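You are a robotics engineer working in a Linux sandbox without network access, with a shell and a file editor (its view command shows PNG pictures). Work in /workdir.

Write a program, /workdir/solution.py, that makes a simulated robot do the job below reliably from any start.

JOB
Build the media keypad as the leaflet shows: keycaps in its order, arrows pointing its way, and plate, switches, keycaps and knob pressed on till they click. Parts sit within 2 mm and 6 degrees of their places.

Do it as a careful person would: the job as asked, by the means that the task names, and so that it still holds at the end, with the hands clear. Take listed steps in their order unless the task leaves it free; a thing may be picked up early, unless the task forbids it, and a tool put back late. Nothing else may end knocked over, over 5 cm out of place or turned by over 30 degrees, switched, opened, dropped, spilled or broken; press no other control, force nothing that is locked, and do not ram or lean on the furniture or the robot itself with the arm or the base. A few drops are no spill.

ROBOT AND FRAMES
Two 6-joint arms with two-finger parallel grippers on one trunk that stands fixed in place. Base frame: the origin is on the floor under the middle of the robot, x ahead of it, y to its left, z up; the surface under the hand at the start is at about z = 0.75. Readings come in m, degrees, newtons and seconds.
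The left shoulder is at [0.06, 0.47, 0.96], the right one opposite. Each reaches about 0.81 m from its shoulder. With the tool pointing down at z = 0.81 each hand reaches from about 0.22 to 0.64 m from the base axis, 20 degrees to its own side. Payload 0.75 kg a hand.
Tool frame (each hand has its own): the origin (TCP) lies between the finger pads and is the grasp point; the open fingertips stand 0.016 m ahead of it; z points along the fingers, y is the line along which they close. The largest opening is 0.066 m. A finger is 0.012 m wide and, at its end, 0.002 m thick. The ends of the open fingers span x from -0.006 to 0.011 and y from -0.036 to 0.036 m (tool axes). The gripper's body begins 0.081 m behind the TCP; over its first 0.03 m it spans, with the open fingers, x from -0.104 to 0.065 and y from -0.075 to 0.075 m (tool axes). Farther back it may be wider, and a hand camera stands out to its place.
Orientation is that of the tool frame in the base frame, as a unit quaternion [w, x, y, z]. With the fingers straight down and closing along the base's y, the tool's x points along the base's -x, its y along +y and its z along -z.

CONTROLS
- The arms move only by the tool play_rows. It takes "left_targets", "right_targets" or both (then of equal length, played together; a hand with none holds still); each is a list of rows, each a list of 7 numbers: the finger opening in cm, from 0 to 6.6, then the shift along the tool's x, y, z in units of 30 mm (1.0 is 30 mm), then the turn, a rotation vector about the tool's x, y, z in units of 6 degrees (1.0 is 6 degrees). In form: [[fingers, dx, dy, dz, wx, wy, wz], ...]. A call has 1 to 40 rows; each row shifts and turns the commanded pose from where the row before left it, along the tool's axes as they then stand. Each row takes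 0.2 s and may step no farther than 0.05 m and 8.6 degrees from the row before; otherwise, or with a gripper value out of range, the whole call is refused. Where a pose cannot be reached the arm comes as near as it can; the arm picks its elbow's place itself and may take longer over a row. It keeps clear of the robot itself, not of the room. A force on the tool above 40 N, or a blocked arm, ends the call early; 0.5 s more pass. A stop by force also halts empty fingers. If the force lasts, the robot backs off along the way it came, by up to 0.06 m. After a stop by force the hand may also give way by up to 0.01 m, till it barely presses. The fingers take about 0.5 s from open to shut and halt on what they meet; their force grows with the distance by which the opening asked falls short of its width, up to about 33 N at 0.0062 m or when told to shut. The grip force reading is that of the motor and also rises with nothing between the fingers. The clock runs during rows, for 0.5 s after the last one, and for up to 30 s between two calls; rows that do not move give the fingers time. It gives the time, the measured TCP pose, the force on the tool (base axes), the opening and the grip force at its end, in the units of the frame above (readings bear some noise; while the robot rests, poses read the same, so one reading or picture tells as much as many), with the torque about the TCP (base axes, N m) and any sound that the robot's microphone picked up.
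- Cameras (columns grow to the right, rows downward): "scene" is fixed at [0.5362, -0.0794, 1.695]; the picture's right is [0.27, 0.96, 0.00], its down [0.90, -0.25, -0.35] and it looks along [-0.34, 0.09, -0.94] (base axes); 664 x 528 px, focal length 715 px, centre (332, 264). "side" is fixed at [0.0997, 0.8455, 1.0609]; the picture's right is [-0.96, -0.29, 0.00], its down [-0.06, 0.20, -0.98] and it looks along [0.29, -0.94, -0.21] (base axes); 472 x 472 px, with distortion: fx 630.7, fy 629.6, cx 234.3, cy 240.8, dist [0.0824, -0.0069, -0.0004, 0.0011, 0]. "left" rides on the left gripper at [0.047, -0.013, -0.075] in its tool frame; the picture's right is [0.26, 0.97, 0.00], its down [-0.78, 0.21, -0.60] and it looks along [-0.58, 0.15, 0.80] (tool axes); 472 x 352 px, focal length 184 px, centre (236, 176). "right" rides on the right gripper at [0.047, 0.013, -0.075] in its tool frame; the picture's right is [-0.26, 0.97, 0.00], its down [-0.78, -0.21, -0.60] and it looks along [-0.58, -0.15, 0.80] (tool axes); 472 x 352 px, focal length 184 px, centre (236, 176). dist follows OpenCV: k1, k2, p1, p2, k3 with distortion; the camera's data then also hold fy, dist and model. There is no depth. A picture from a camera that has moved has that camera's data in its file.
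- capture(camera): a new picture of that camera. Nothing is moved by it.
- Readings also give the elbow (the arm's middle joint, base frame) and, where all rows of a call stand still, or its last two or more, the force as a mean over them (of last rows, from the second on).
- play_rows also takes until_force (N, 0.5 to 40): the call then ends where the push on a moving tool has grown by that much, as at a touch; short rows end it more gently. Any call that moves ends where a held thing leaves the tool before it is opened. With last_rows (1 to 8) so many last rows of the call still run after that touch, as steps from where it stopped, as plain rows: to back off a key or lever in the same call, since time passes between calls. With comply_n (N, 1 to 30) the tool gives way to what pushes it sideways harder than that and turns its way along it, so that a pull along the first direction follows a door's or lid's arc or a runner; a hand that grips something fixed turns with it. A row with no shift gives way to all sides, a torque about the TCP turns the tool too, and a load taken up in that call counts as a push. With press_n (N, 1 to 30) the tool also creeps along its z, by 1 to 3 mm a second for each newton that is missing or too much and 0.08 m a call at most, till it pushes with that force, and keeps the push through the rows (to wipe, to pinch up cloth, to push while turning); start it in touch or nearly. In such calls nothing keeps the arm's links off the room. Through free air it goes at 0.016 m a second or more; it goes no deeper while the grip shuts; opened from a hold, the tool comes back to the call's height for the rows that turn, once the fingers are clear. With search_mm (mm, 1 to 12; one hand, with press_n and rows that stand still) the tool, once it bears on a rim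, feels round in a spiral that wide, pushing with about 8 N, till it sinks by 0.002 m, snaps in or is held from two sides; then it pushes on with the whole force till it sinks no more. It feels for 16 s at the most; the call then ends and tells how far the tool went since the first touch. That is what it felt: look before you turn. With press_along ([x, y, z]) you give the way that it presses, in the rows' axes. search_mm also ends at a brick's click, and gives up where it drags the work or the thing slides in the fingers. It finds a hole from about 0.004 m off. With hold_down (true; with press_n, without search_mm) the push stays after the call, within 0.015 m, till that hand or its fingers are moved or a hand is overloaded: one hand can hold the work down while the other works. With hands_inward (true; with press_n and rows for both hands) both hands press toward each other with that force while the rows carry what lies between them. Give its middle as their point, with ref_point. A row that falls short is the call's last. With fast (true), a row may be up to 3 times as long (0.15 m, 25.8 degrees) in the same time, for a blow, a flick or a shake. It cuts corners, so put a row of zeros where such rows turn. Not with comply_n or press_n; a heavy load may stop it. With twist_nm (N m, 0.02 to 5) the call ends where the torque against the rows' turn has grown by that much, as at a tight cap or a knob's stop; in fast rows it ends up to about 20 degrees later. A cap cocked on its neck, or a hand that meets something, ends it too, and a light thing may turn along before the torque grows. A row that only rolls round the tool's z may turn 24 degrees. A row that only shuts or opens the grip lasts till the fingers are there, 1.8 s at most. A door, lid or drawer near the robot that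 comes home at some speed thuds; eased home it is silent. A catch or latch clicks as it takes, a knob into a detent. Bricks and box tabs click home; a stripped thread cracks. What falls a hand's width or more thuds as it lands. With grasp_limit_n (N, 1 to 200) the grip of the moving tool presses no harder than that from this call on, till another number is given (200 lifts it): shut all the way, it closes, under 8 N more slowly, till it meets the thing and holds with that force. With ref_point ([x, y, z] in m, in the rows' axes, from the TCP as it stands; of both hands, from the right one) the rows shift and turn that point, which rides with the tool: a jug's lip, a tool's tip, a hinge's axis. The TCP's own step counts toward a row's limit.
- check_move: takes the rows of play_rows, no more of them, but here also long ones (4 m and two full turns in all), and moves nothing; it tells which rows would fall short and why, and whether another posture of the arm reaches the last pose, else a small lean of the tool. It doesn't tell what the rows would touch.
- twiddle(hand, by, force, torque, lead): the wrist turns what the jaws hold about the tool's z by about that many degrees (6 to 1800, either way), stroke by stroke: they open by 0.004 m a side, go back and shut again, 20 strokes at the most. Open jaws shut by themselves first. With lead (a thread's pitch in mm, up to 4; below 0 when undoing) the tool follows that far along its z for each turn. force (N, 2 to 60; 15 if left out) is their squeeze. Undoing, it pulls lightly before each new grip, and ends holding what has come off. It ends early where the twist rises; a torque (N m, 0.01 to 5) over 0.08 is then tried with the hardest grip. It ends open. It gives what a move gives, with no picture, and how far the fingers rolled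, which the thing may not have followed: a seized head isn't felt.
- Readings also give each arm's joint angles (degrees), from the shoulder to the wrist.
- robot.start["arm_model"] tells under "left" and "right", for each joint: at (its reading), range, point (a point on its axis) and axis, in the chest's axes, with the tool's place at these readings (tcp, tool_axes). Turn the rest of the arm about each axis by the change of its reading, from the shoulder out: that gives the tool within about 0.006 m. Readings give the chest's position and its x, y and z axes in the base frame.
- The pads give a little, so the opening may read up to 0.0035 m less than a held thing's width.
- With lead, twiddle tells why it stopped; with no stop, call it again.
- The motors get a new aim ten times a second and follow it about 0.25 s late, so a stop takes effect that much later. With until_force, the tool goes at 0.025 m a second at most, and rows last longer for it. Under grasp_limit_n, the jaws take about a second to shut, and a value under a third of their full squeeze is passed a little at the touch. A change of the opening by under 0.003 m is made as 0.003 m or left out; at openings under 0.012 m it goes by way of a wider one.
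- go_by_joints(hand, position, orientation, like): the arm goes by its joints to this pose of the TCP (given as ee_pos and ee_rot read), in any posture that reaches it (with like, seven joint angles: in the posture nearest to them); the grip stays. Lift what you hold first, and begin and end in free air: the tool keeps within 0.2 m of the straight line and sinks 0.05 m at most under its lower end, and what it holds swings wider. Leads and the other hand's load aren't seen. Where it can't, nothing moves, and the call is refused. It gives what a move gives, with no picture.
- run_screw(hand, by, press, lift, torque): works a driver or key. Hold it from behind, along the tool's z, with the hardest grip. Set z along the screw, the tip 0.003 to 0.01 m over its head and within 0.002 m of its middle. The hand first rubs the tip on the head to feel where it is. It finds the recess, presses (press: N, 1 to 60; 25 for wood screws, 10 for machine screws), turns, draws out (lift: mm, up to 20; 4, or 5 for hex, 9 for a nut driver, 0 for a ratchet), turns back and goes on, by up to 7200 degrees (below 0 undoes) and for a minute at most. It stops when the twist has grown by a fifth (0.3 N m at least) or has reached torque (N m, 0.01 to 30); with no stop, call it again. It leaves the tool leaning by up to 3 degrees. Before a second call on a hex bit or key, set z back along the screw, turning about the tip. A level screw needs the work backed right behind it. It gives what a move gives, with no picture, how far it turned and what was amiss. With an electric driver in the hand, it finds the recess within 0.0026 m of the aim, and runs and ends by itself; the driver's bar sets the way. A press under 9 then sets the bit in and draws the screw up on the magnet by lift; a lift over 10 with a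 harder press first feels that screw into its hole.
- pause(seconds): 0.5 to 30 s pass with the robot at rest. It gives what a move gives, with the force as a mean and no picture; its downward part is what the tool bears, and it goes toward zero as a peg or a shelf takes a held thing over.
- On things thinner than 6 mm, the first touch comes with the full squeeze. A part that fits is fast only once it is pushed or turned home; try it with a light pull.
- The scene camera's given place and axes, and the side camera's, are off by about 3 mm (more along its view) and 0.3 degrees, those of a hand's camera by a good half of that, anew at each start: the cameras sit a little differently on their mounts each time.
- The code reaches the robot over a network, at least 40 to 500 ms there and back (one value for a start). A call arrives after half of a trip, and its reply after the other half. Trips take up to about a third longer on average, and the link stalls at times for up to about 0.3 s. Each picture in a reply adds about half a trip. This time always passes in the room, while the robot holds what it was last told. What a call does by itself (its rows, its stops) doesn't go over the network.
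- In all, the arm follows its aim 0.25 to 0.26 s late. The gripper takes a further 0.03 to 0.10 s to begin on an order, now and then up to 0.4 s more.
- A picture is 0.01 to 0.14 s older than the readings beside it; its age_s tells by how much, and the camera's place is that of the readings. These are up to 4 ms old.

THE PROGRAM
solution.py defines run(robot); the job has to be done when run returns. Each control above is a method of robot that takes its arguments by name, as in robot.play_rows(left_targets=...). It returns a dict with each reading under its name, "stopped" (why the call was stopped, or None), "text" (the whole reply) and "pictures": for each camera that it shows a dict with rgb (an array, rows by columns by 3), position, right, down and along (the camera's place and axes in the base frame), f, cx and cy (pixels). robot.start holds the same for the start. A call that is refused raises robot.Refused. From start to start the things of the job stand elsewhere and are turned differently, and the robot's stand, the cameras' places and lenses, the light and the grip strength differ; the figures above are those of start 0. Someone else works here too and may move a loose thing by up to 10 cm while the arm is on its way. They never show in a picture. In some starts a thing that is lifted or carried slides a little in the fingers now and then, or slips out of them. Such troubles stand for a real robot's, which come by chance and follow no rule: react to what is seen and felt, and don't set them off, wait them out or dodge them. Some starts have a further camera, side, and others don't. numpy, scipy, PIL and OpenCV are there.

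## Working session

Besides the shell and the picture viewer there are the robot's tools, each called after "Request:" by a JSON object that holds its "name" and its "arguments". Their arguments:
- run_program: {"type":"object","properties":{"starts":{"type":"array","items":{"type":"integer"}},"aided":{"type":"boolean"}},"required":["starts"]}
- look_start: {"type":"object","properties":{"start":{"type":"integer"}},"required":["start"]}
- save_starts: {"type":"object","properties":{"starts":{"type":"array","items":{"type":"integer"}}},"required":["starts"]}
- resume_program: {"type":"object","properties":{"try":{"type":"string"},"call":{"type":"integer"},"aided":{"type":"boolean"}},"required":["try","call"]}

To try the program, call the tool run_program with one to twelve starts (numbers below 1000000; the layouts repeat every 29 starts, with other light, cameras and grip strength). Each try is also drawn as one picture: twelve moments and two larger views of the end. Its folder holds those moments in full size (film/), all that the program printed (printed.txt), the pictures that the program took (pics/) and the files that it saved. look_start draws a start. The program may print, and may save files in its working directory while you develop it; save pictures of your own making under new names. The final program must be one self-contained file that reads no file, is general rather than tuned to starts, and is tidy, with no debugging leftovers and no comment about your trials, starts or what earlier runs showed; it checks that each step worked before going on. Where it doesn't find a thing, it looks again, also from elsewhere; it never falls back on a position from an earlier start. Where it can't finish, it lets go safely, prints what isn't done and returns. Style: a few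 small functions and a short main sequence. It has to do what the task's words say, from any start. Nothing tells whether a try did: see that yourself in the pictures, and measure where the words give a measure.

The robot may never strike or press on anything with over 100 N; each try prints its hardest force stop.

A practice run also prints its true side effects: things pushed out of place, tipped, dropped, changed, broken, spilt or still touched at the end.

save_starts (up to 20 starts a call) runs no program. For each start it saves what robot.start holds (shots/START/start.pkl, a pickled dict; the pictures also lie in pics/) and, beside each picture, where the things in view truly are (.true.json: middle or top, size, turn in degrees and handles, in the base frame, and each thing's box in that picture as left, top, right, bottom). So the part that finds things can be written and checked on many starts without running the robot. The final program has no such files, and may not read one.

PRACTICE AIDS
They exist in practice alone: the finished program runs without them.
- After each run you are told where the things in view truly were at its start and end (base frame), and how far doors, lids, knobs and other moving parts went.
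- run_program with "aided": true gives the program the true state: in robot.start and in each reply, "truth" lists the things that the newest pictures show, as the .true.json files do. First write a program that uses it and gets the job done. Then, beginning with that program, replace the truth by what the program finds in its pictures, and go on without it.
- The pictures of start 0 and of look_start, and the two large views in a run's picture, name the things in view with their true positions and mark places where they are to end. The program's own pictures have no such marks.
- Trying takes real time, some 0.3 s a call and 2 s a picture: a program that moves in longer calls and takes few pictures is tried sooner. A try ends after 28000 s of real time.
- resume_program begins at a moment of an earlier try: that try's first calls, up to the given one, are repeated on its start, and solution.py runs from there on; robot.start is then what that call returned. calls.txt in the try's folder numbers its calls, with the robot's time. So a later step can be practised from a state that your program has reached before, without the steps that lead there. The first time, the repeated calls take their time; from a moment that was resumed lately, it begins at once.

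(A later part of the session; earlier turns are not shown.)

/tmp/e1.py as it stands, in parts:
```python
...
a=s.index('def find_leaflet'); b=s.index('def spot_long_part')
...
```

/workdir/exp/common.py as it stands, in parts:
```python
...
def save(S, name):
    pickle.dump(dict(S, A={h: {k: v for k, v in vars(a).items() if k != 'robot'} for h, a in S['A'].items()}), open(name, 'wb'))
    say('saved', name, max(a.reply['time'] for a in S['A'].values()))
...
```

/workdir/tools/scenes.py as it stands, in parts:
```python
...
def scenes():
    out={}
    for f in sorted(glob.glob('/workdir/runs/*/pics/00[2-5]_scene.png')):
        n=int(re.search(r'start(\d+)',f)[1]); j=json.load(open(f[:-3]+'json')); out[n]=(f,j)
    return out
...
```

Request:
{"name": "run_program", "arguments": {"starts": [1012,1013,1014,1015,1016,1017,1018,1019,1020,1021,1022,1023], "aided": false}}

```text
start 1012: the program ran to its end; ended at 1362 s after 923 calls; force stops 0; side effects: none; picture: runs/092_start1012/film.png
truly, at the start (base frame, m): keypad case middle [0.477, 0.254, 0.774], turned 175.0 degrees; keypad circuit board middle [0.535, 0.405, 0.779], turned -90.0 degrees; switch plate middle [0.445, 0.405, 0.771], turned -90.0 degrees; key switch middle [0.531, -0.047, 0.768], turned 80.0 degrees; key switch middle [0.542, 0.084, 0.768], turned 123.0 degrees; key switch middle [0.523, -0.114, 0.757], turned 145.0 degrees; key switch middle [0.503, 0.114, 0.768], turned -52.0 degrees; key switch middle [0.483, 0.154, 0.768], turned -178.0 degrees; keycap middle [0.399, 0.004, 0.765], turned -127.0 degrees; keycap middle [0.521, 0.041, 0.765], turned 29.0 degrees; keycap middle [0.422, 0.167, 0.765], turned 74.0 degrees; keycap middle [0.623, -0.032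, 0.754], turned 96.0 degrees; keycap middle [0.59, 0.092, 0.765], turned 25.0 degrees; knurled knob middle [0.465, -0.044, 0.769], turned 178.0 degrees; project board middle [0.49, 0.21, 0.759], turned -90.0 degrees; leaflet middle [0.718, 0.21, 0.883], turned -90.0 degrees
truly, at the end (base frame, m): keypad case middle [0.475, 0.257, 0.774], turned 176.0 degrees; keypad circuit board middle [0.475, 0.257, 0.79], turned 176.0 degrees; switch plate middle [0.475, 0.257, 0.784], turned 176.0 degrees; key switch middle [0.472, 0.257, 0.789], turned 176.0 degrees; key switch middle [0.491, 0.256, 0.789], turned 176.0 degrees; key switch middle [0.529, 0.253, 0.789], turned -4.0 degrees; key switch middle [0.51, 0.255, 0.789], turned 85.0 degrees; key switch middle [0.453, 0.259, 0.789], turned 86.0 degrees; keycap middle [0.529, 0.253, 0.797], turned 175.0 degrees; keycap middle [0.51, 0.255, 0.797], turned 177.0 degrees; keycap middle [0.491, 0.256, 0.797], turned 176.0 degrees; keycap middle [0.47, 0.227, 0.77], turned 86.0 degrees; keycap middle [0.453, 0.259, 0.797], turned -94.0 degrees; knurled knob middle [0.423, 0.261, 0.796], turned 22.0 degrees; ruler middle [0.393, 0.695, 0.751], turned -91.0 degrees; steel parts dish middle [0.529, 0.604, 0.771], turned 7.0 degrees

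start 1013: the program ran to its end; ended at 1242 s after 755 calls; force stops 0; side effects: none; picture: runs/092_start1013/film.png
truly, at the start (base frame, m): keypad case middle [0.334, 0.139, 0.774], turned -24.0 degrees; keypad circuit board middle [0.376, 0.314, 0.779], turned -91.0 degrees; switch plate middle [0.286, 0.315, 0.771], turned -91.0 degrees; key switch middle [0.242, -0.085, 0.768], turned 143.0 degrees; key switch middle [0.334, -0.118, 0.768], turned 89.0 degrees; key switch middle [0.429, -0.133, 0.768], turned 72.0 degrees; key switch middle [0.396, -0.054, 0.768], turned 82.0 degrees; key switch middle [0.397, -0.211, 0.757], turned -166.0 degrees; keycap middle [0.246, -0.194, 0.754], turned 122.0 degrees; keycap middle [0.298, -0.141, 0.765], turned 39.0 degrees; keycap middle [0.354, 0.055, 0.765], turned 150.0 degrees; keycap middle [0.312, -0.001, 0.765], turned 66.0 degrees; keycap middle [0.237, -0.004, 0.765], turned -11.0 degrees; knurled knob middle [0.411, 0.032, 0.769], turned 47.0 degrees; project board middle [0.329, 0.12, 0.759], turned -91.0 degrees; leaflet middle [0.564, 0.106, 0.883], turned -91.0 degrees
truly, at the end (base frame, m): keypad case middle [0.332, 0.142, 0.774], turned -23.0 degrees; keypad circuit board middle [0.332, 0.143, 0.79], turned -23.0 degrees; switch plate middle [0.332, 0.142, 0.784], turned -23.0 degrees; key switch middle [0.317, 0.148, 0.789], turned -22.0 degrees; key switch middle [0.335, 0.141, 0.789], turned -112.0 degrees; key switch middle [0.3, 0.156, 0.789], turned -112.0 degrees; key switch middle [0.282, 0.163, 0.789], turned -113.0 degrees; keycap middle [0.282, 0.163, 0.797], turned -22.0 degrees; keycap middle [0.3, 0.156, 0.797], turned -22.0 degrees; keycap middle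 [0.317, 0.148, 0.797], turned -23.0 degrees; keycap middle [0.335, 0.141, 0.797], turned -112.0 degrees; keycap middle [0.353, 0.134, 0.797], turned 157.0 degrees; knurled knob middle [0.38, 0.122, 0.796], turned -66.0 degrees; steel parts dish middle [0.376, 0.508, 0.771], turned -2.0 degrees; ruler middle [0.264, 0.645, 0.751], turned -90.0 degrees; power resistor middle [0.334, 0.682, 0.758], turned -83.0 degrees

start 1014: the program ran to its end; ended at 1248 s after 692 calls; force stops 0; side effects: none; picture: runs/092_start1014/film.png
truly, at the start (base frame, m): keypad case middle [0.445, 0.21, 0.774], turned -90.0 degrees; keypad circuit board middle [0.435, 0.405, 0.779], turned -90.0 degrees; switch plate middle [0.345, 0.405, 0.771], turned -90.0 degrees; key switch middle [0.3, 0.111, 0.768], turned 109.0 degrees; key switch middle [0.266, -0.018, 0.757], turned 148.0 degrees; key switch middle [0.455, 0.001, 0.768], turned -61.0 degrees; key switch middle [0.392, 0.159, 0.768], turned -14.0 degrees; key switch middle [0.292, 0.035, 0.768], turned 9.0 degrees; keycap middle [0.483, -0.055, 0.765], turned -93.0 degrees; keycap middle [0.51, 0.016, 0.754], turned -13.0 degrees; keycap middle [0.37, 0.118, 0.765], turned 114.0 degrees; keycap middle [0.494, 0.079, 0.765], turned -133.0 degrees; keycap middle [0.339, 0.156, 0.765], turned 82.0 degrees; knurled knob middle [0.396, -0.068, 0.769], turned -27.0 degrees; project board middle [0.39, 0.21, 0.759], turned -90.0 degrees; precision screwdriver middle [0.623, -0.072, 0.756], turned -6.0 degrees
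truly, at the end (base frame, m): keypad case middle [0.44, 0.214, 0.774], turned -88.0 degrees; keypad circuit board middle [0.44, 0.213, 0.79], turned 92.0 degrees; switch plate middle [0.44, 0.214, 0.784], turned 92.0 degrees; key switch middle [0.439, 0.236, 0.789], turned -179.0 degrees; key switch middle [0.442, 0.16, 0.789], turned -178.0 degrees; key switch middle [0.441, 0.198, 0.789], turned 92.0 degrees; key switch middle [0.441, 0.179, 0.789], turned -88.0 degrees; keycap middle [0.442, 0.16, 0.797], turned 92.0 degrees; keycap middle [0.441, 0.179, 0.797], turned 92.0 degrees; keycap middle [0.441, 0.198, 0.797], turned 92.0 degrees; keycap middle [0.44, 0.217, 0.797], turned 178.0 degrees; keycap middle [0.439, 0.236, 0.797], turned 92.0 degrees; knurled knob middle [0.438, 0.265, 0.796], turned -64.0 degrees; ruler middle [0.3, 0.69, 0.751], turned -87.0 degrees; steel parts dish middle [0.43, 0.61, 0.771], turned 0.0 degrees; power resistor middle [0.376, 0.818, 0.758], turned -80.0 degrees

start 1015: the program ran to its end; ended at 1291 s after 896 calls; force stops 0; side effects: none; picture: runs/092_start1015/film.png
truly, at the start (base frame, m): keypad case middle [0.351, 0.094, 0.774], turned 3.0 degrees; keypad circuit board middle [0.385, 0.255, 0.779], turned -90.0 degrees; switch plate middle [0.295, 0.255, 0.771], turned -90.0 degrees; key switch middle [0.256, -0.157, 0.768], turned -98.0 degrees; key switch middle [0.247, 0.016, 0.768], turned 154.0 degrees; key switch middle [0.226, 0.127, 0.757], turned 175.0 degrees; key switch middle [0.223, -0.247, 0.757], turned 48.0 degrees; key switch middle [0.462, -0.039, 0.757], turned 90.0 degrees; keycap middle [0.415, -0.104, 0.765], turned 30.0 degrees; keycap middle [0.416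, -0.053, 0.765], turned -170.0 degrees; keycap middle [0.349, -0.014, 0.765], turned 167.0 degrees; keycap middle [0.436, 0.017, 0.765], turned 20.0 degrees; keycap middle [0.229, -0.044, 0.762], turned -109.0 degrees; knurled knob middle [0.309, -0.234, 0.769], turned -143.0 degrees; project board middle [0.34, 0.06, 0.759], turned -90.0 degrees; leaflet middle [0.568, 0.06, 0.883], turned -90.0 degrees
truly, at the end (base frame, m): keypad case middle [0.349, 0.098, 0.774], turned 4.0 degrees; keypad circuit board middle [0.349, 0.098, 0.79], turned -176.0 degrees; switch plate middle [0.349, 0.098, 0.784], turned -176.0 degrees; key switch middle [0.346, 0.098, 0.789], turned -85.0 degrees; key switch middle [0.384, 0.1, 0.789], turned -86.0 degrees; key switch middle [0.365, 0.099, 0.789], turned -176.0 degrees; key switch middle [0.327, 0.096, 0.789], turned 4.0 degrees; key switch middle [0.403, 0.102, 0.789], turned -176.0 degrees; keycap middle [0.403, 0.102, 0.797], turned -176.0 degrees; keycap middle [0.384, 0.1, 0.797], turned -175.0 degrees; keycap middle [0.365, 0.099, 0.797], turned -175.0 degrees; keycap middle [0.346, 0.098, 0.797], turned -176.0 degrees; keycap middle [0.327, 0.096, 0.797], turned -86.0 degrees; knurled knob middle [0.297, 0.094, 0.796], turned 27.0 degrees; ruler middle [0.25, 0.538, 0.751], turned -91.0 degrees; steel parts dish middle [0.388, 0.449, 0.771], turned 1.0 degrees

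start 1016: the program ran to its end; ended at 1620 s after 1030 calls; force stops 0; side effects: none; picture: runs/092_start1016/film.png
truly, at the start (base frame, m): keypad case middle [0.3, 0.072, 0.774], turned -148.0 degrees; keypad circuit board middle [0.386, 0.24, 0.779], turned -89.0 degrees; switch plate middle [0.296, 0.238, 0.771], turned -89.0 degrees; key switch middle [0.407, 0.004, 0.768], turned 7.0 degrees; key switch middle [0.221, -0.102, 0.757], turned -63.0 degrees; key switch middle [0.213, -0.15, 0.757], turned 74.0 degrees; key switch middle [0.338, -0.176, 0.768], turned -44.0 degrees; key switch middle [0.219, -0.195, 0.757], turned 7.0 degrees; keycap middle [0.372, -0.232, 0.765], turned -52.0 degrees; keycap middle [0.28, -0.238, 0.765], turned 123.0 degrees; keycap middle [0.363, -0.08, 0.765], turned 19.0 degrees; keycap middle [0.386, -0.176, 0.765], turned 87.0 degrees; keycap middle [0.43, -0.065, 0.765], turned -160.0 degrees; knurled knob middle [0.36, -0.023, 0.769], turned 42.0 degrees; project board middle [0.345, 0.044, 0.759], turned -89.0 degrees; leaflet middle [0.568, 0.06, 0.883], turned -90.0 degrees
truly, at the end (base frame, m): keypad case middle [0.297, 0.076, 0.774], turned -148.0 degrees; keypad circuit board middle [0.297, 0.076, 0.79], turned 32.0 degrees; switch plate middle [0.297, 0.076, 0.784], turned 32.0 degrees; key switch middle [0.3, 0.078, 0.789], turned -58.0 degrees; key switch middle [0.252, 0.047, 0.789], turned 33.0 degrees; key switch middle [0.316, 0.088, 0.789], turned 123.0 degrees; key switch middle [0.284, 0.068, 0.789], turned -58.0 degrees; key switch middle [0.268, 0.057, 0.789], turned 122.0 degrees; keycap middle [0.252, 0.047, 0.797], turned 33.0 degrees; keycap middle [0.268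, 0.057, 0.797], turned 33.0 degrees; keycap middle [0.284, 0.068, 0.797], turned 32.0 degrees; keycap middle [0.3, 0.078, 0.797], turned -57.0 degrees; keycap middle [0.316, 0.088, 0.797], turned -148.0 degrees; knurled knob middle [0.341, 0.103, 0.796], turned -82.0 degrees; ruler middle [0.26, 0.548, 0.751], turned -91.0 degrees; steel parts dish middle [0.381, 0.459, 0.771], turned 7.0 degrees

start 1017: the program ran to its end; ended at 1982 s after 1230 calls; force stops 0; side effects: none; picture: runs/092_start1017/film.png
truly, at the start (base frame, m): keypad case middle [0.453, 0.142, 0.774], turned -100.0 degrees; keypad circuit board middle [0.435, 0.355, 0.779], turned -90.0 degrees; switch plate middle [0.345, 0.355, 0.771], turned -90.0 degrees; key switch middle [0.491, -0.04, 0.768], turned -176.0 degrees; key switch middle [0.272, -0.104, 0.757], turned 23.0 degrees; key switch middle [0.27, -0.009, 0.757], turned 169.0 degrees; key switch middle [0.337, -0.157, 0.757], turned 146.0 degrees; key switch middle [0.428, 0.029, 0.768], turned -14.0 degrees; keycap middle [0.26, -0.063, 0.754], turned 179.0 degrees; keycap middle [0.446, -0.098, 0.765], turned 44.0 degrees; keycap middle [0.305, 0.113, 0.765], turned -90.0 degrees; keycap middle [0.365, -0.101, 0.765], turned 93.0 degrees; keycap middle [0.395, -0.057, 0.765], turned 43.0 degrees; knurled knob middle [0.506, -0.137, 0.763], turned 84.0 degrees; project board middle [0.39, 0.16, 0.759], turned -90.0 degrees; leaflet middle [0.618, 0.16, 0.883], turned -90.0 degrees
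truly, at the end (base frame, m): keypad case middle [0.453, 0.14, 0.774], turned -100.0 degrees; keypad circuit board middle [0.454, 0.14, 0.79], turned 80.0 degrees; switch plate middle [0.453, 0.14, 0.784], turned 80.0 degrees; key switch middle [0.451, 0.125, 0.789], turned 80.0 degrees; key switch middle [0.447, 0.106, 0.789], turned 80.0 degrees; key switch middle [0.454, 0.143, 0.789], turned -10.0 degrees; key switch middle [0.444, 0.087, 0.789], turned 80.0 degrees; key switch middle [0.457, 0.162, 0.789], turned 81.0 degrees; keycap middle [0.444, 0.087, 0.797], turned 80.0 degrees; keycap middle [0.447, 0.106, 0.797], turned 80.0 degrees; keycap middle [0.451, 0.125, 0.797], turned 79.0 degrees; keycap middle [0.454, 0.143, 0.797], turned -100.0 degrees; keycap middle [0.457, 0.162, 0.797], turned -101.0 degrees; knurled knob middle [0.463, 0.191, 0.796], turned 12.0 degrees; steel parts dish middle [0.43, 0.56, 0.771], turned 0.0 degrees; ruler middle [0.297, 0.702, 0.751], turned -92.0 degrees

start 1018: the program ran to its end; ended at 1334 s after 820 calls; force stops 0; side effects: none; picture: runs/092_start1018/film.png
truly, at the start (base frame, m): keypad case middle [0.339, 0.229, 0.774], turned -67.0 degrees; keypad circuit board middle [0.373, 0.41, 0.779], turned -88.0 degrees; switch plate middle [0.283, 0.407, 0.771], turned -88.0 degrees; key switch middle [0.467, -0.039, 0.757], turned -176.0 degrees; key switch middle [0.359, -0.07, 0.768], turned -19.0 degrees; key switch middle [0.419, -0.12, 0.757], turned 163.0 degrees; key switch middle [0.256, -0.113, 0.757], turned -57.0 degrees; key switch middle [0.445, 0.072, 0.768], turned -71.0 degrees; keycap middle [0.366, 0.107, 0.765], turned -8.0 degrees; keycap middle [0.242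, 0.08, 0.765], turned -108.0 degrees; keycap middle [0.258, 0.165, 0.765], turned -49.0 degrees; keycap middle [0.253, -0.013, 0.765], turned 115.0 degrees; keycap middle [0.426, 0.031, 0.765], turned -123.0 degrees; knurled knob middle [0.35, 0.061, 0.769], turned 172.0 degrees; project board middle [0.336, 0.214, 0.759], turned -88.0 degrees; leaflet middle [0.568, 0.21, 0.883], turned -90.0 degrees
truly, at the end (base frame, m): keypad case middle [0.336, 0.232, 0.774], turned -67.0 degrees; keypad circuit board middle [0.336, 0.232, 0.79], turned -67.0 degrees; switch plate middle [0.336, 0.232, 0.784], turned -67.0 degrees; key switch middle [0.315, 0.281, 0.789], turned 114.0 degrees; key switch middle [0.345, 0.211, 0.789], turned -157.0 degrees; key switch middle [0.322, 0.264, 0.789], turned 114.0 degrees; key switch middle [0.33, 0.246, 0.789], turned -67.0 degrees; key switch middle [0.337, 0.229, 0.789], turned 24.0 degrees; keycap middle [0.315, 0.281, 0.797], turned -67.0 degrees; keycap middle [0.322, 0.264, 0.797], turned -67.0 degrees; keycap middle [0.33, 0.246, 0.797], turned -67.0 degrees; keycap middle [0.337, 0.229, 0.797], turned 24.0 degrees; keycap middle [0.345, 0.211, 0.797], turned 112.0 degrees; knurled knob middle [0.357, 0.184, 0.796], turned 22.0 degrees; steel parts dish middle [0.38, 0.61, 0.771], turned 0.0 degrees; ruler middle [0.237, 0.691, 0.751], turned -90.0 degrees

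start 1019: the program ran to its end; ended at 1757 s after 974 calls; force stops 0; side effects: none; picture: runs/092_start1019/film.png
truly, at the start (base frame, m): keypad case middle [0.408, 0.062, 0.774], turned 32.0 degrees; keypad circuit board middle [0.425, 0.269, 0.779], turned -88.0 degrees; switch plate middle [0.335, 0.265, 0.771], turned -88.0 degrees; key switch middle [0.289, -0.067, 0.768], turned 174.0 degrees; key switch middle [0.312, -0.191, 0.768], turned 168.0 degrees; key switch middle [0.481, -0.1, 0.768], turned 12.0 degrees; key switch middle [0.49, -0.211, 0.768], turned -9.0 degrees; key switch middle [0.498, -0.144, 0.768], turned -90.0 degrees; keycap middle [0.435, -0.038, 0.765], turned 72.0 degrees; keycap middle [0.376, -0.053, 0.765], turned -61.0 degrees; keycap middle [0.417, -0.102, 0.765], turned 46.0 degrees; keycap middle [0.443, -0.247, 0.754], turned 8.0 degrees; keycap middle [0.492, -0.061, 0.765], turned 30.0 degrees; knurled knob middle [0.37, -0.243, 0.76], turned 1.0 degrees; project board middle [0.387, 0.072, 0.759], turned -88.0 degrees; leaflet middle [0.618, 0.06, 0.883], turned -90.0 degrees
truly, at the end (base frame, m): keypad case middle [0.406, 0.065, 0.774], turned 32.0 degrees; keypad circuit board middle [0.406, 0.065, 0.79], turned -148.0 degrees; switch plate middle [0.406, 0.065, 0.784], turned -148.0 degrees; key switch middle [0.42, 0.074, 0.789], turned 121.0 degrees; key switch middle [0.404, 0.064, 0.789], turned -59.0 degrees; key switch middle [0.387, 0.054, 0.789], turned 122.0 degrees; key switch middle [0.452, 0.094, 0.789], turned -58.0 degrees; key switch middle [0.436, 0.084, 0.789], turned -148.0 degrees; keycap middle [0.452, 0.094, 0.797], turned -150.0 degrees; keycap middle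 [0.436, 0.084, 0.797], turned -150.0 degrees; keycap middle [0.42, 0.074, 0.797], turned -149.0 degrees; keycap middle [0.404, 0.064, 0.797], turned -59.0 degrees; keycap middle [0.387, 0.054, 0.797], turned 32.0 degrees; knurled knob middle [0.362, 0.038, 0.796], turned 119.0 degrees; ruler middle [0.311, 0.572, 0.751], turned -93.0 degrees; steel parts dish middle [0.43, 0.46, 0.771], turned 0.0 degrees

start 1020: the program ran to its end; ended at 1619 s after 980 calls; force stops 0; side effects: none; picture: runs/092_start1020/film.png
truly, at the start (base frame, m): keypad case middle [0.48, 0.098, 0.774], turned 157.0 degrees; keypad circuit board middle [0.535, 0.305, 0.779], turned -90.0 degrees; switch plate middle [0.445, 0.305, 0.771], turned -90.0 degrees; key switch middle [0.402, -0.136, 0.768], turned 61.0 degrees; key switch middle [0.572, -0.202, 0.757], turned 43.0 degrees; key switch middle [0.391, -0.028, 0.768], turned 148.0 degrees; key switch middle [0.588, -0.054, 0.768], turned 33.0 degrees; key switch middle [0.586, 0.071, 0.768], turned -84.0 degrees; keycap middle [0.5, -0.12, 0.765], turned -90.0 degrees; keycap middle [0.474, -0.01, 0.765], turned 151.0 degrees; keycap middle [0.391, -0.065, 0.765], turned -109.0 degrees; keycap middle [0.484, -0.169, 0.765], turned 69.0 degrees; keycap middle [0.574, -0.011, 0.765], turned -173.0 degrees; knurled knob middle [0.512, -0.056, 0.769], turned 2.0 degrees; project board middle [0.49, 0.11, 0.759], turned -90.0 degrees
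truly, at the end (base frame, m): keypad case middle [0.458, 0.142, 0.774], turned -136.0 degrees; keypad circuit board middle [0.457, 0.142, 0.79], turned 44.0 degrees; switch plate middle [0.458, 0.142, 0.784], turned 44.0 degrees; key switch middle [0.474, 0.158, 0.789], turned 134.0 degrees; key switch middle [0.419, 0.105, 0.789], turned -47.0 degrees; key switch middle [0.446, 0.131, 0.789], turned -135.0 degrees; key switch middle [0.46, 0.145, 0.789], turned -45.0 degrees; key switch middle [0.433, 0.118, 0.789], turned 135.0 degrees; keycap middle [0.419, 0.105, 0.797], turned 43.0 degrees; keycap middle [0.433, 0.118, 0.797], turned 44.0 degrees; keycap middle [0.446, 0.131, 0.797], turned 44.0 degrees; keycap middle [0.46, 0.145, 0.797], turned 44.0 degrees; keycap middle [0.474, 0.158, 0.797], turned -137.0 degrees; knurled knob middle [0.495, 0.179, 0.796], turned -170.0 degrees; ruler middle [0.395, 0.623, 0.751], turned -89.0 degrees; steel parts dish middle [0.53, 0.51, 0.771], turned 0.0 degrees

start 1021: the program ran to its end; ended at 1734 s after 1095 calls; force stops 0; side effects: none; picture: runs/092_start1021/film.png
truly, at the start (base frame, m): keypad case middle [0.361, 0.129, 0.774], turned 174.0 degrees; keypad circuit board middle [0.385, 0.255, 0.779], turned -90.0 degrees; switch plate middle [0.295, 0.255, 0.771], turned -90.0 degrees; key switch middle [0.238, -0.094, 0.768], turned -22.0 degrees; key switch middle [0.213, -0.158, 0.757], turned -7.0 degrees; key switch middle [0.239, 0.018, 0.768], turned -154.0 degrees; key switch middle [0.437, -0.187, 0.768], turned -46.0 degrees; key switch middle [0.262, -0.198, 0.768], turned -73.0 degrees; keycap middle [0.387, -0.221, 0.765], turned 140.0 degrees; keycap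 middle [0.442, -0.065, 0.765], turned 162.0 degrees; keycap middle [0.311, -0.091, 0.765], turned 66.0 degrees; keycap middle [0.303, 0.027, 0.765], turned 156.0 degrees; keycap middle [0.344, 0.029, 0.765], turned -78.0 degrees; knurled knob middle [0.407, -0.044, 0.769], turned 93.0 degrees; project board middle [0.34, 0.06, 0.759], turned -90.0 degrees; leaflet middle [0.568, 0.06, 0.883], turned -90.0 degrees
truly, at the end (base frame, m): keypad case middle [0.358, 0.134, 0.774], turned 174.0 degrees; keypad circuit board middle [0.358, 0.134, 0.79], turned 174.0 degrees; switch plate middle [0.358, 0.134, 0.784], turned 174.0 degrees; key switch middle [0.355, 0.134, 0.789], turned 83.0 degrees; key switch middle [0.412, 0.128, 0.789], turned 84.0 degrees; key switch middle [0.374, 0.132, 0.789], turned -6.0 degrees; key switch middle [0.393, 0.13, 0.789], turned -5.0 degrees; key switch middle [0.336, 0.136, 0.789], turned 174.0 degrees; keycap middle [0.412, 0.128, 0.797], turned 172.0 degrees; keycap middle [0.393, 0.13, 0.797], turned 174.0 degrees; keycap middle [0.374, 0.132, 0.797], turned 174.0 degrees; keycap middle [0.355, 0.134, 0.797], turned -6.0 degrees; keycap middle [0.336, 0.136, 0.797], turned 85.0 degrees; knurled knob middle [0.306, 0.14, 0.796], turned 15.0 degrees; steel parts dish middle [0.373, 0.449, 0.771], turned 1.0 degrees; ruler middle [0.242, 0.589, 0.751], turned -91.0 degrees

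start 1022: the program ran to its end; ended at 1777 s after 1148 calls; force stops 0; side effects: none; picture: runs/092_start1022/film.png
truly, at the start (base frame, m): keypad case middle [0.435, 0.08, 0.774], turned 15.0 degrees; keypad circuit board middle [0.485, 0.255, 0.779], turned -90.0 degrees; switch plate middle [0.395, 0.255, 0.771], turned -90.0 degrees; key switch middle [0.483, 0.008, 0.768], turned 9.0 degrees; key switch middle [0.429, -0.207, 0.768], turned 143.0 degrees; key switch middle [0.476, -0.167, 0.768], turned 74.0 degrees; key switch middle [0.511, -0.041, 0.768], turned 164.0 degrees; key switch middle [0.42, -0.014, 0.768], turned 117.0 degrees; keycap middle [0.56, -0.099, 0.754], turned 0.0 degrees; keycap middle [0.46, -0.103, 0.765], turned -54.0 degrees; keycap middle [0.532, 0.009, 0.765], turned 21.0 degrees; keycap middle [0.497, -0.265, 0.754], turned -58.0 degrees; keycap middle [0.343, -0.085, 0.765], turned 69.0 degrees; knurled knob middle [0.385, -0.221, 0.769], turned 117.0 degrees; project board middle [0.44, 0.06, 0.759], turned -90.0 degrees; leaflet middle [0.668, 0.06, 0.883], turned -90.0 degrees
truly, at the end (base frame, m): keypad case middle [0.409, 0.102, 0.774], turned -137.0 degrees; keypad circuit board middle [0.409, 0.103, 0.79], turned -137.0 degrees; switch plate middle [0.409, 0.102, 0.784], turned -137.0 degrees; key switch middle [0.448, 0.14, 0.789], turned 134.0 degrees; key switch middle [0.407, 0.1, 0.789], turned -137.0 degrees; key switch middle [0.42, 0.113, 0.789], turned -47.0 degrees; key switch middle [0.393, 0.087, 0.789], turned -137.0 degrees; key switch middle [0.434, 0.126, 0.789], turned -136.0 degrees; keycap middle [0.448, 0.14, 0.797], turned -137.0 degrees; keycap middle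 [0.434, 0.126, 0.797], turned -137.0 degrees; keycap middle [0.42, 0.113, 0.797], turned -138.0 degrees; keycap middle [0.407, 0.1, 0.797], turned 132.0 degrees; keycap middle [0.393, 0.087, 0.797], turned 136.0 degrees; knurled knob middle [0.371, 0.067, 0.796], turned 156.0 degrees; ruler middle [0.357, 0.577, 0.751], turned -89.0 degrees; steel parts dish middle [0.471, 0.446, 0.771], turned 0.0 degrees

start 1023: the program ran to its end; ended at 1044 s after 671 calls; force stops 0; side effects: none; picture: runs/092_start1023/film.png
truly, at the start (base frame, m): keypad case middle [0.306, 0.196, 0.774], turned -162.0 degrees; keypad circuit board middle [0.375, 0.35, 0.779], turned -90.0 degrees; switch plate middle [0.285, 0.351, 0.771], turned -90.0 degrees; key switch middle [0.406, 0.105, 0.768], turned -66.0 degrees; key switch middle [0.237, 0.072, 0.768], turned 155.0 degrees; key switch middle [0.323, 0.123, 0.768], turned -108.0 degrees; key switch middle [0.36, -0.121, 0.768], turned -45.0 degrees; key switch middle [0.43, -0.055, 0.768], turned -45.0 degrees; keycap middle [0.359, 0.053, 0.765], turned 158.0 degrees; keycap middle [0.228, -0.092, 0.765], turned -178.0 degrees; keycap middle [0.37, -0.006, 0.765], turned 89.0 degrees; keycap middle [0.411, 0.042, 0.765], turned 180.0 degrees; keycap middle [0.272, 0.126, 0.765], turned 83.0 degrees; knurled knob middle [0.265, -0.136, 0.769], turned 34.0 degrees; precision screwdriver middle [0.573, -0.122, 0.756], turned -6.0 degrees; project board middle [0.329, 0.156, 0.759], turned -90.0 degrees
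truly, at the end (base frame, m): keypad case middle [0.302, 0.199, 0.774], turned -162.0 degrees; keypad circuit board middle [0.303, 0.2, 0.79], turned 18.0 degrees; switch plate middle [0.302, 0.199, 0.784], turned 18.0 degrees; key switch middle [0.305, 0.2, 0.789], turned -73.0 degrees; key switch middle [0.251, 0.183, 0.789], turned 108.0 degrees; key switch middle [0.324, 0.206, 0.789], turned -162.0 degrees; key switch middle [0.287, 0.195, 0.789], turned -73.0 degrees; key switch middle [0.269, 0.189, 0.789], turned -72.0 degrees; keycap middle [0.251, 0.183, 0.797], turned 17.0 degrees; keycap middle [0.269, 0.189, 0.797], turned 17.0 degrees; keycap middle [0.287, 0.195, 0.797], turned 17.0 degrees; keycap middle [0.305, 0.2, 0.797], turned -73.0 degrees; keycap middle [0.324, 0.206, 0.797], turned -162.0 degrees; knurled knob middle [0.352, 0.215, 0.796], turned -50.0 degrees; steel parts dish middle [0.386, 0.55, 0.771], turned 2.0 degrees; ruler middle [0.253, 0.654, 0.751], turned -90.0 degrees
```

```bash
cd /workdir; for s in $(seq 1012 1023); do echo "$s printed: [$(cat runs/092_start$s/printed.txt)] scenes: $(ls runs/092_start$s/pics/*scene.png | xargs -n1 basename | sed 's/_scene.png//' | sort -n | tr '\n' ' ')"; done; ls runs/092_start1012/pics/*.png | xargs -n1 basename | sed 's/.png//' | sort -n | awk -F_ '$1>700' | tr '\n' ' '
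cat > tools/t_mont.py <<'EOF'
"""Montage of a run's pictures between two numbers: RUN first last [cols] [crop]."""
import sys,glob,cv2,numpy as np
from PIL import Image
d=glob.glob('/workdir/runs/'+sys.argv[1])[0]; a,b=int(sys.argv[2]),int(sys.argv[3]); cols=int(sys.argv[4]) if len(sys.argv)>4 else 4
num=lambda f:int(f.split('/')[-1].split('_')[0]); tiles=[]
for f in sorted(glob.glob(d+'/pics/*.png'),key=num):
    if a<=num(f)<=b:
        im=np.array(Image.open(f).convert('RGB'))
        if len(sys.argv)>5 and 'scene' not in f: im=im[40:240,110:378]
        im=cv2.resize(im,(400,298),interpolation=cv2.INTER_CUBIC).copy(); cv2.putText(im,f.split('/')[-1][:-4],(5,20),0,0.6,(255,0,255),2); tiles.append(im)
while len(tiles)%cols: tiles.append(0*tiles[0])
Image.fromarray(np.vstack([np.hstack(tiles[i:i+cols]) for i in range(0,len(tiles),cols)])).save('/workdir/tmp/a.png')
EOF
```

```text
1012 printed: [] scenes: 000 006 701 
1013 printed: [] scenes: 000 006 777 
1014 printed: [] scenes: 000 006 
1015 printed: [] scenes: 000 006 541 
1016 printed: [] scenes: 000 006 
1017 printed: [] scenes: 000 006 390 
1018 printed: [] scenes: 000 006 
1019 printed: [] scenes: 000 006 
1020 printed: [] scenes: 000 006 682 
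1021 printed: [] scenes: 000 006 
1022 printed: [] scenes: 000 006 583 
1023 printed: [] scenes: 000 006 
701_scene 705_left 708_left 711_left 719_left 731_left 734_left 737_left 745_left 756_left 759_left 762_left 771_left 775_left 781_left 787_left 789_left 795_left 797_left 809_left 811_left 823_left 825_left 841_left 844_left 847_left 858_left 869_left 872_left 875_left 882_left 886_left 891_left 905_right 908_right 915_left 922_left 936_left 939_left 942_left 949_left 953_left 961_left 967_left 
```

View /workdir/runs/092_start1012/film.png

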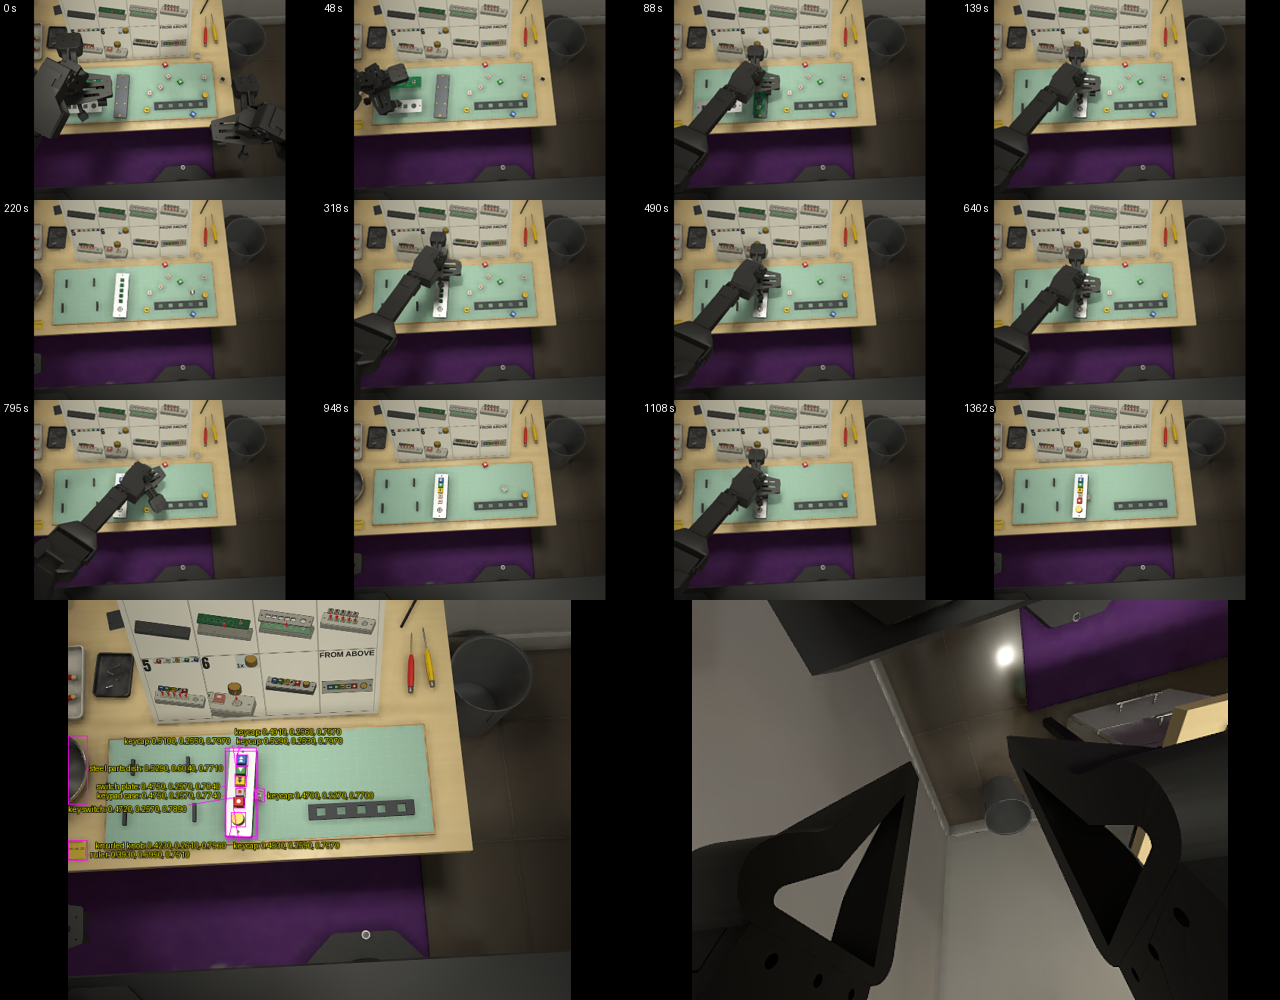

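```bash
cd /workdir && python3 tools/t_mont.py 092_start1012 756 891 4 crop; grep -n capture runs/092_start1012/calls.txt | awk -F'[: ]' '$2>715 && $2<850 {printf "%s ", $2}'; echo; sed -n 778,806p runs/092_start1012/calls.txt | tr '\n' ';'
```

```text
718 724 730 732 738 740 752 754 765 767 783 786 789 799 810 813 816 823 827 832 845 848 
778 1143.5 s play_rows;779 1144.5 s play_rows;780 1145.4 s play_rows;781 1149.4 s play_rows;782 1150.3 s go_by_joints;783 1150.5 s capture;784 1154.3 s play_rows;785 1155.2 s go_by_joints;786 1155.4 s capture;787 1162.1 s play_rows;788 1163.0 s go_by_joints;789 1163.2 s capture;790 1164.7 s play_rows;791 1166.4 s play_rows;792 1168.1 s play_rows;793 1169.8 s play_rows;794 1171.5 s play_rows;795 1173.2 s play_rows;796 1174.9 s play_rows;797 1176.0 s play_rows;798 1177.1 s play_rows;799 1177.2 s capture;800 1186.0 s play_rows;801 1186.9 s go_by_joints;802 1188.0 s play_rows;803 1189.6 s play_rows;804 1191.3 s play_rows;805 1192.9 s play_rows;806 1195.0 s play_rows;
```

View /workdir/tmp/a.png

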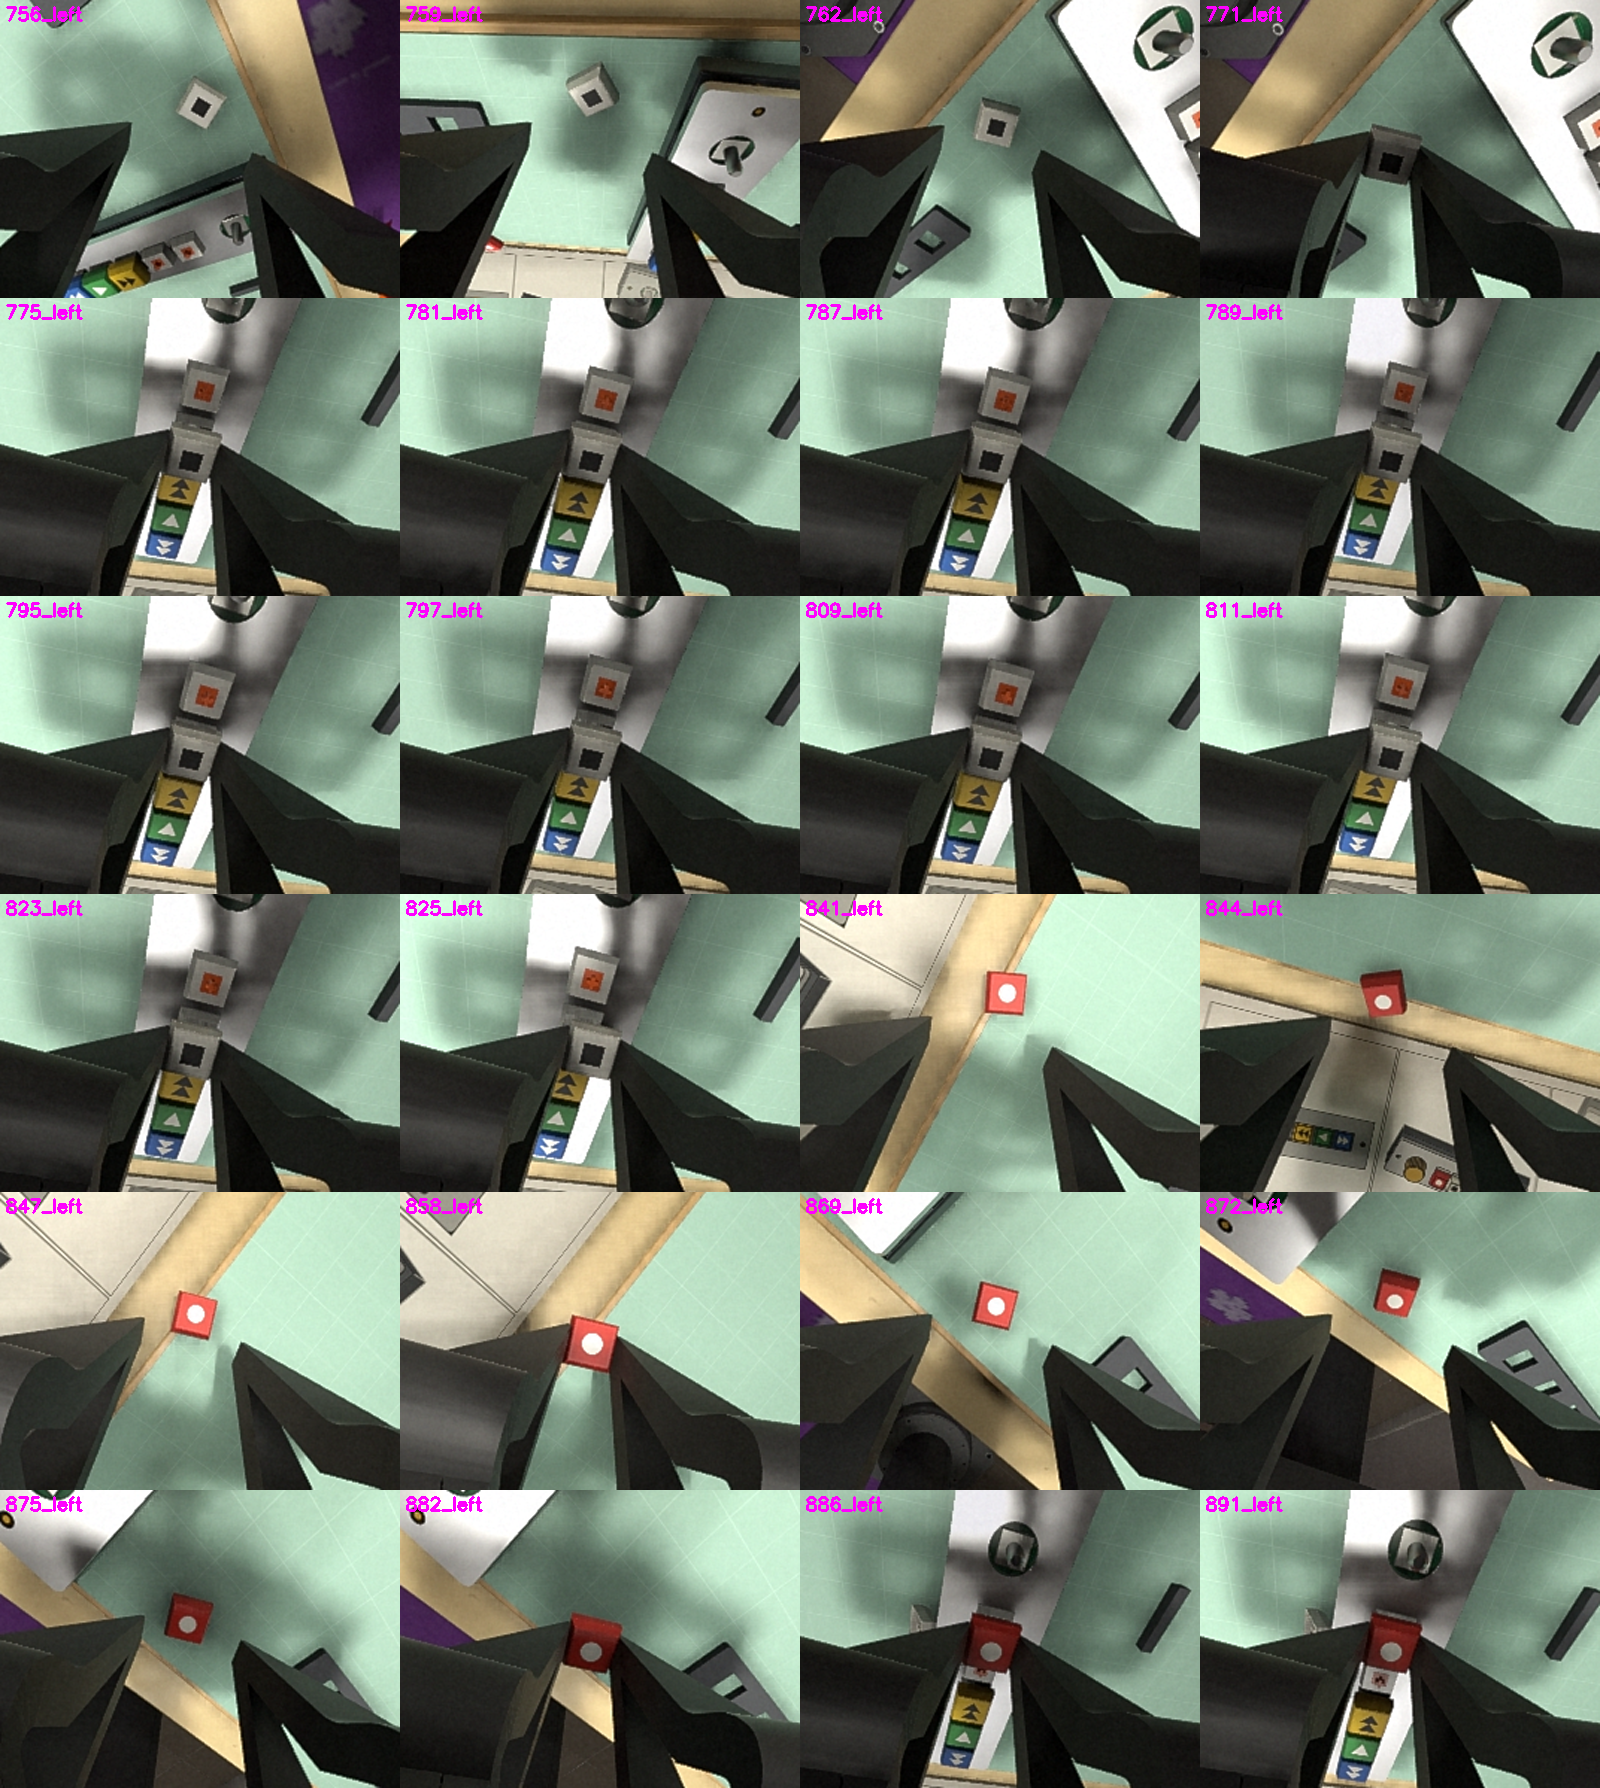

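```bash
cd /workdir && sed -n 718,783p runs/092_start1012/calls.txt | tr '\n' ';'; echo; echo; cat runs/0[5-9]*/out.txt | grep -o "'heard[^']*'" | sort | uniq -c | sort -rn | head -20; cat exp/e34.py
```

```text
718 1060.5 s capture;719 1062.3 s play_rows;720 1064.0 s play_rows;721 1065.6 s play_rows;722 1067.1 s play_rows;723 1068.4 s play_rows;724 1068.6 s capture;725 1070.3 s play_rows;726 1071.6 s play_rows;727 1072.9 s play_rows;728 1074.2 s play_rows;729 1075.7 s play_rows;730 1075.8 s capture;731 1076.8 s play_rows;732 1077.0 s capture;733 1078.8 s play_rows;734 1080.5 s play_rows;735 1082.2 s play_rows;736 1083.7 s play_rows;737 1085.0 s play_rows;738 1085.2 s capture;739 1086.2 s play_rows;740 1086.3 s capture;741 1088.2 s play_rows;742 1089.8 s play_rows;743 1091.5 s play_rows;744 1093.2 s play_rows;745 1094.9 s play_rows;746 1096.6 s play_rows;747 1098.3 s play_rows;748 1100.0 s play_rows;749 1101.7 s play_rows;750 1103.0 s play_rows;751 1104.7 s play_rows;752 1104.8 s capture;753 1105.8 s play_rows;754 1106.0 s capture;755 1107.9 s play_rows;756 1109.6 s play_rows;757 1111.3 s play_rows;758 1112.9 s play_rows;759 1114.6 s play_rows;760 1116.4 s play_rows;761 1118.1 s play_rows;762 1119.8 s play_rows;763 1121.5 s play_rows;764 1123.3 s play_rows;765 1123.5 s capture;766 1124.6 s play_rows;767 1124.8 s capture;768 1126.6 s play_rows;769 1128.2 s play_rows;770 1130.0 s play_rows;771 1131.7 s play_rows;772 1133.3 s play_rows;773 1135.0 s play_rows;774 1136.7 s play_rows;775 1138.4 s play_rows;776 1140.1 s play_rows;777 1142.0 s play_rows;778 1143.5 s play_rows;779 1144.5 s play_rows;780 1145.4 s play_rows;781 1149.4 s play_rows;782 1150.3 s go_by_joints;783 1150.5 s capture;

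   1485 'heard: snap'
     10 'heard: thud'
      2 'heard: thud, thud'
      1 'heard: snap, snap'
      1 'heard: pop'
      1 'heard'
def main(robot):
    old = restore(robot, '085_start461/ck704.pkl'); bench = restore(robot, '085_start461/ck780.pkl')
    bench.keypad.edges, bench.keypad.blocks = old.keypad.edges, old.keypad.blocks
    kind = KEYCAPS[4]; print('sits true', sits_true(bench, kind, shift(np.array([KEY_X[4], 0, kind.seat]) * MM)))
    recover(bench)
    for kind, x in ((KEYCAPS[4], KEY_X[4]), (KNOB, KNOB_X)): attempt(bench, fit_small, [kind, x])
    bench.park(*bench.arms)
```

```bash
cd /workdir && grep -l "heard: pop" runs/*/out.txt; f=$(grep -l "heard: pop" runs/*/out.txt | head -1); grep -n -B22 -A8 "heard: pop" $f | cut -c1-170; cat > solution.py <<'EOF'
import numpy as np
def run(robot):
    print(robot.start["text"][:900].replace("\n", " | "))
    r = robot.capture(camera="left")
    for t in r.get("truth") or []:
        s = str(t)
        if "key" in s[:40]: print(s[:200])
EOF
```

```text
runs/085_start456/out.txt
201-    slide [-0.1 2.4 -6.4 -0.5 0.1 0.0] F [ 5.4 -7.5 10.6]
202-   < lower 5.375
203-   > has_entered #303 t488  0.250
204-    measure_held pic36 q0.58 [-0.1 -0.1 0.0 -0.3 0.1 -0.4]
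205-    look_at_seat pic36 q0.63 [-0.6 -0.8 -0.4 -0.0 -0.1 -0.0]
206-    seen [0.28 3.47 5.86] hold 5.5
207-   < has_entered False
208-   measure_held pic37 q0.60 [0.1 -0.1 0.3 0.4 -0.2 -0.0]
209-   look_at_seat pic37 q0.64 [-0.4 -1.0 -0.7 -0.1 0.0 -0.2]
210-   seen [ 0.3  -0.33 10.01] hold 5.2
211-   > lower #306 t490 left 5
212-    settle 4 [0.3 0.2 -0.1 0.1 0.1 0.0]
213-    slide [0.3 -0.5 -1.6 0.1 0.1 0.0] F [-6.8  5.1  3.2]
214-    slide [0.3 -0.4 -3.4 0.1 0.1 -0.1] F [-2.2  2.4  6.4]
215-   < lower 2.367
216-   > has_entered #312 t502  0.500
217-    measure_held pic38 q0.50 [-0.1 0.3 0.1 1.4 0.3 -0.3]
218-    look_at_seat pic38 q0.67 [0.5 -0.1 0.2 -0.1 -0.2 0.1]
219-    seen [-0.6  -0.27  2.48] hold 5.0
220-   < has_entered True
221-   !! 314 ['heard: snap'] None [-5.8, 5.1, 8.5]
222-   push 14 [0.2 0.3 0.7 -0.1 0.2 0.3] F [-5.8  5.1  8.5]
223:   !! 315 ['heard: pop'] None [-8.2, 8.2, -0.2]
224-   push 0 [0.3 0.2 -1.5 0.3 0.2 0.3] F [-8.2  8.2 -0.2]
225- > fit_small #317 t508  switch -35.050
226-  > inspect #317 t508  Thing(None [455. -86. 767.])
227-   pic40 switch 0.91 T0 | switch 0.91 T0 | switch 0.74 T1 | switch 0.74 T0 | switch 0.74 T0
228-  < Thing(switch [454. -86. 768.] T0) True
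229-  > choose_grasp #327 t528  Thing(switch [454. -86. 768.] T0) 0
230-  < choose_grasp right [1.3 -0.0 20.9 -177.3 0.0 31.3] 0.698
231-  > pick_up #327 t528  right Thing(switch [454. -86. 768.] T0)
```

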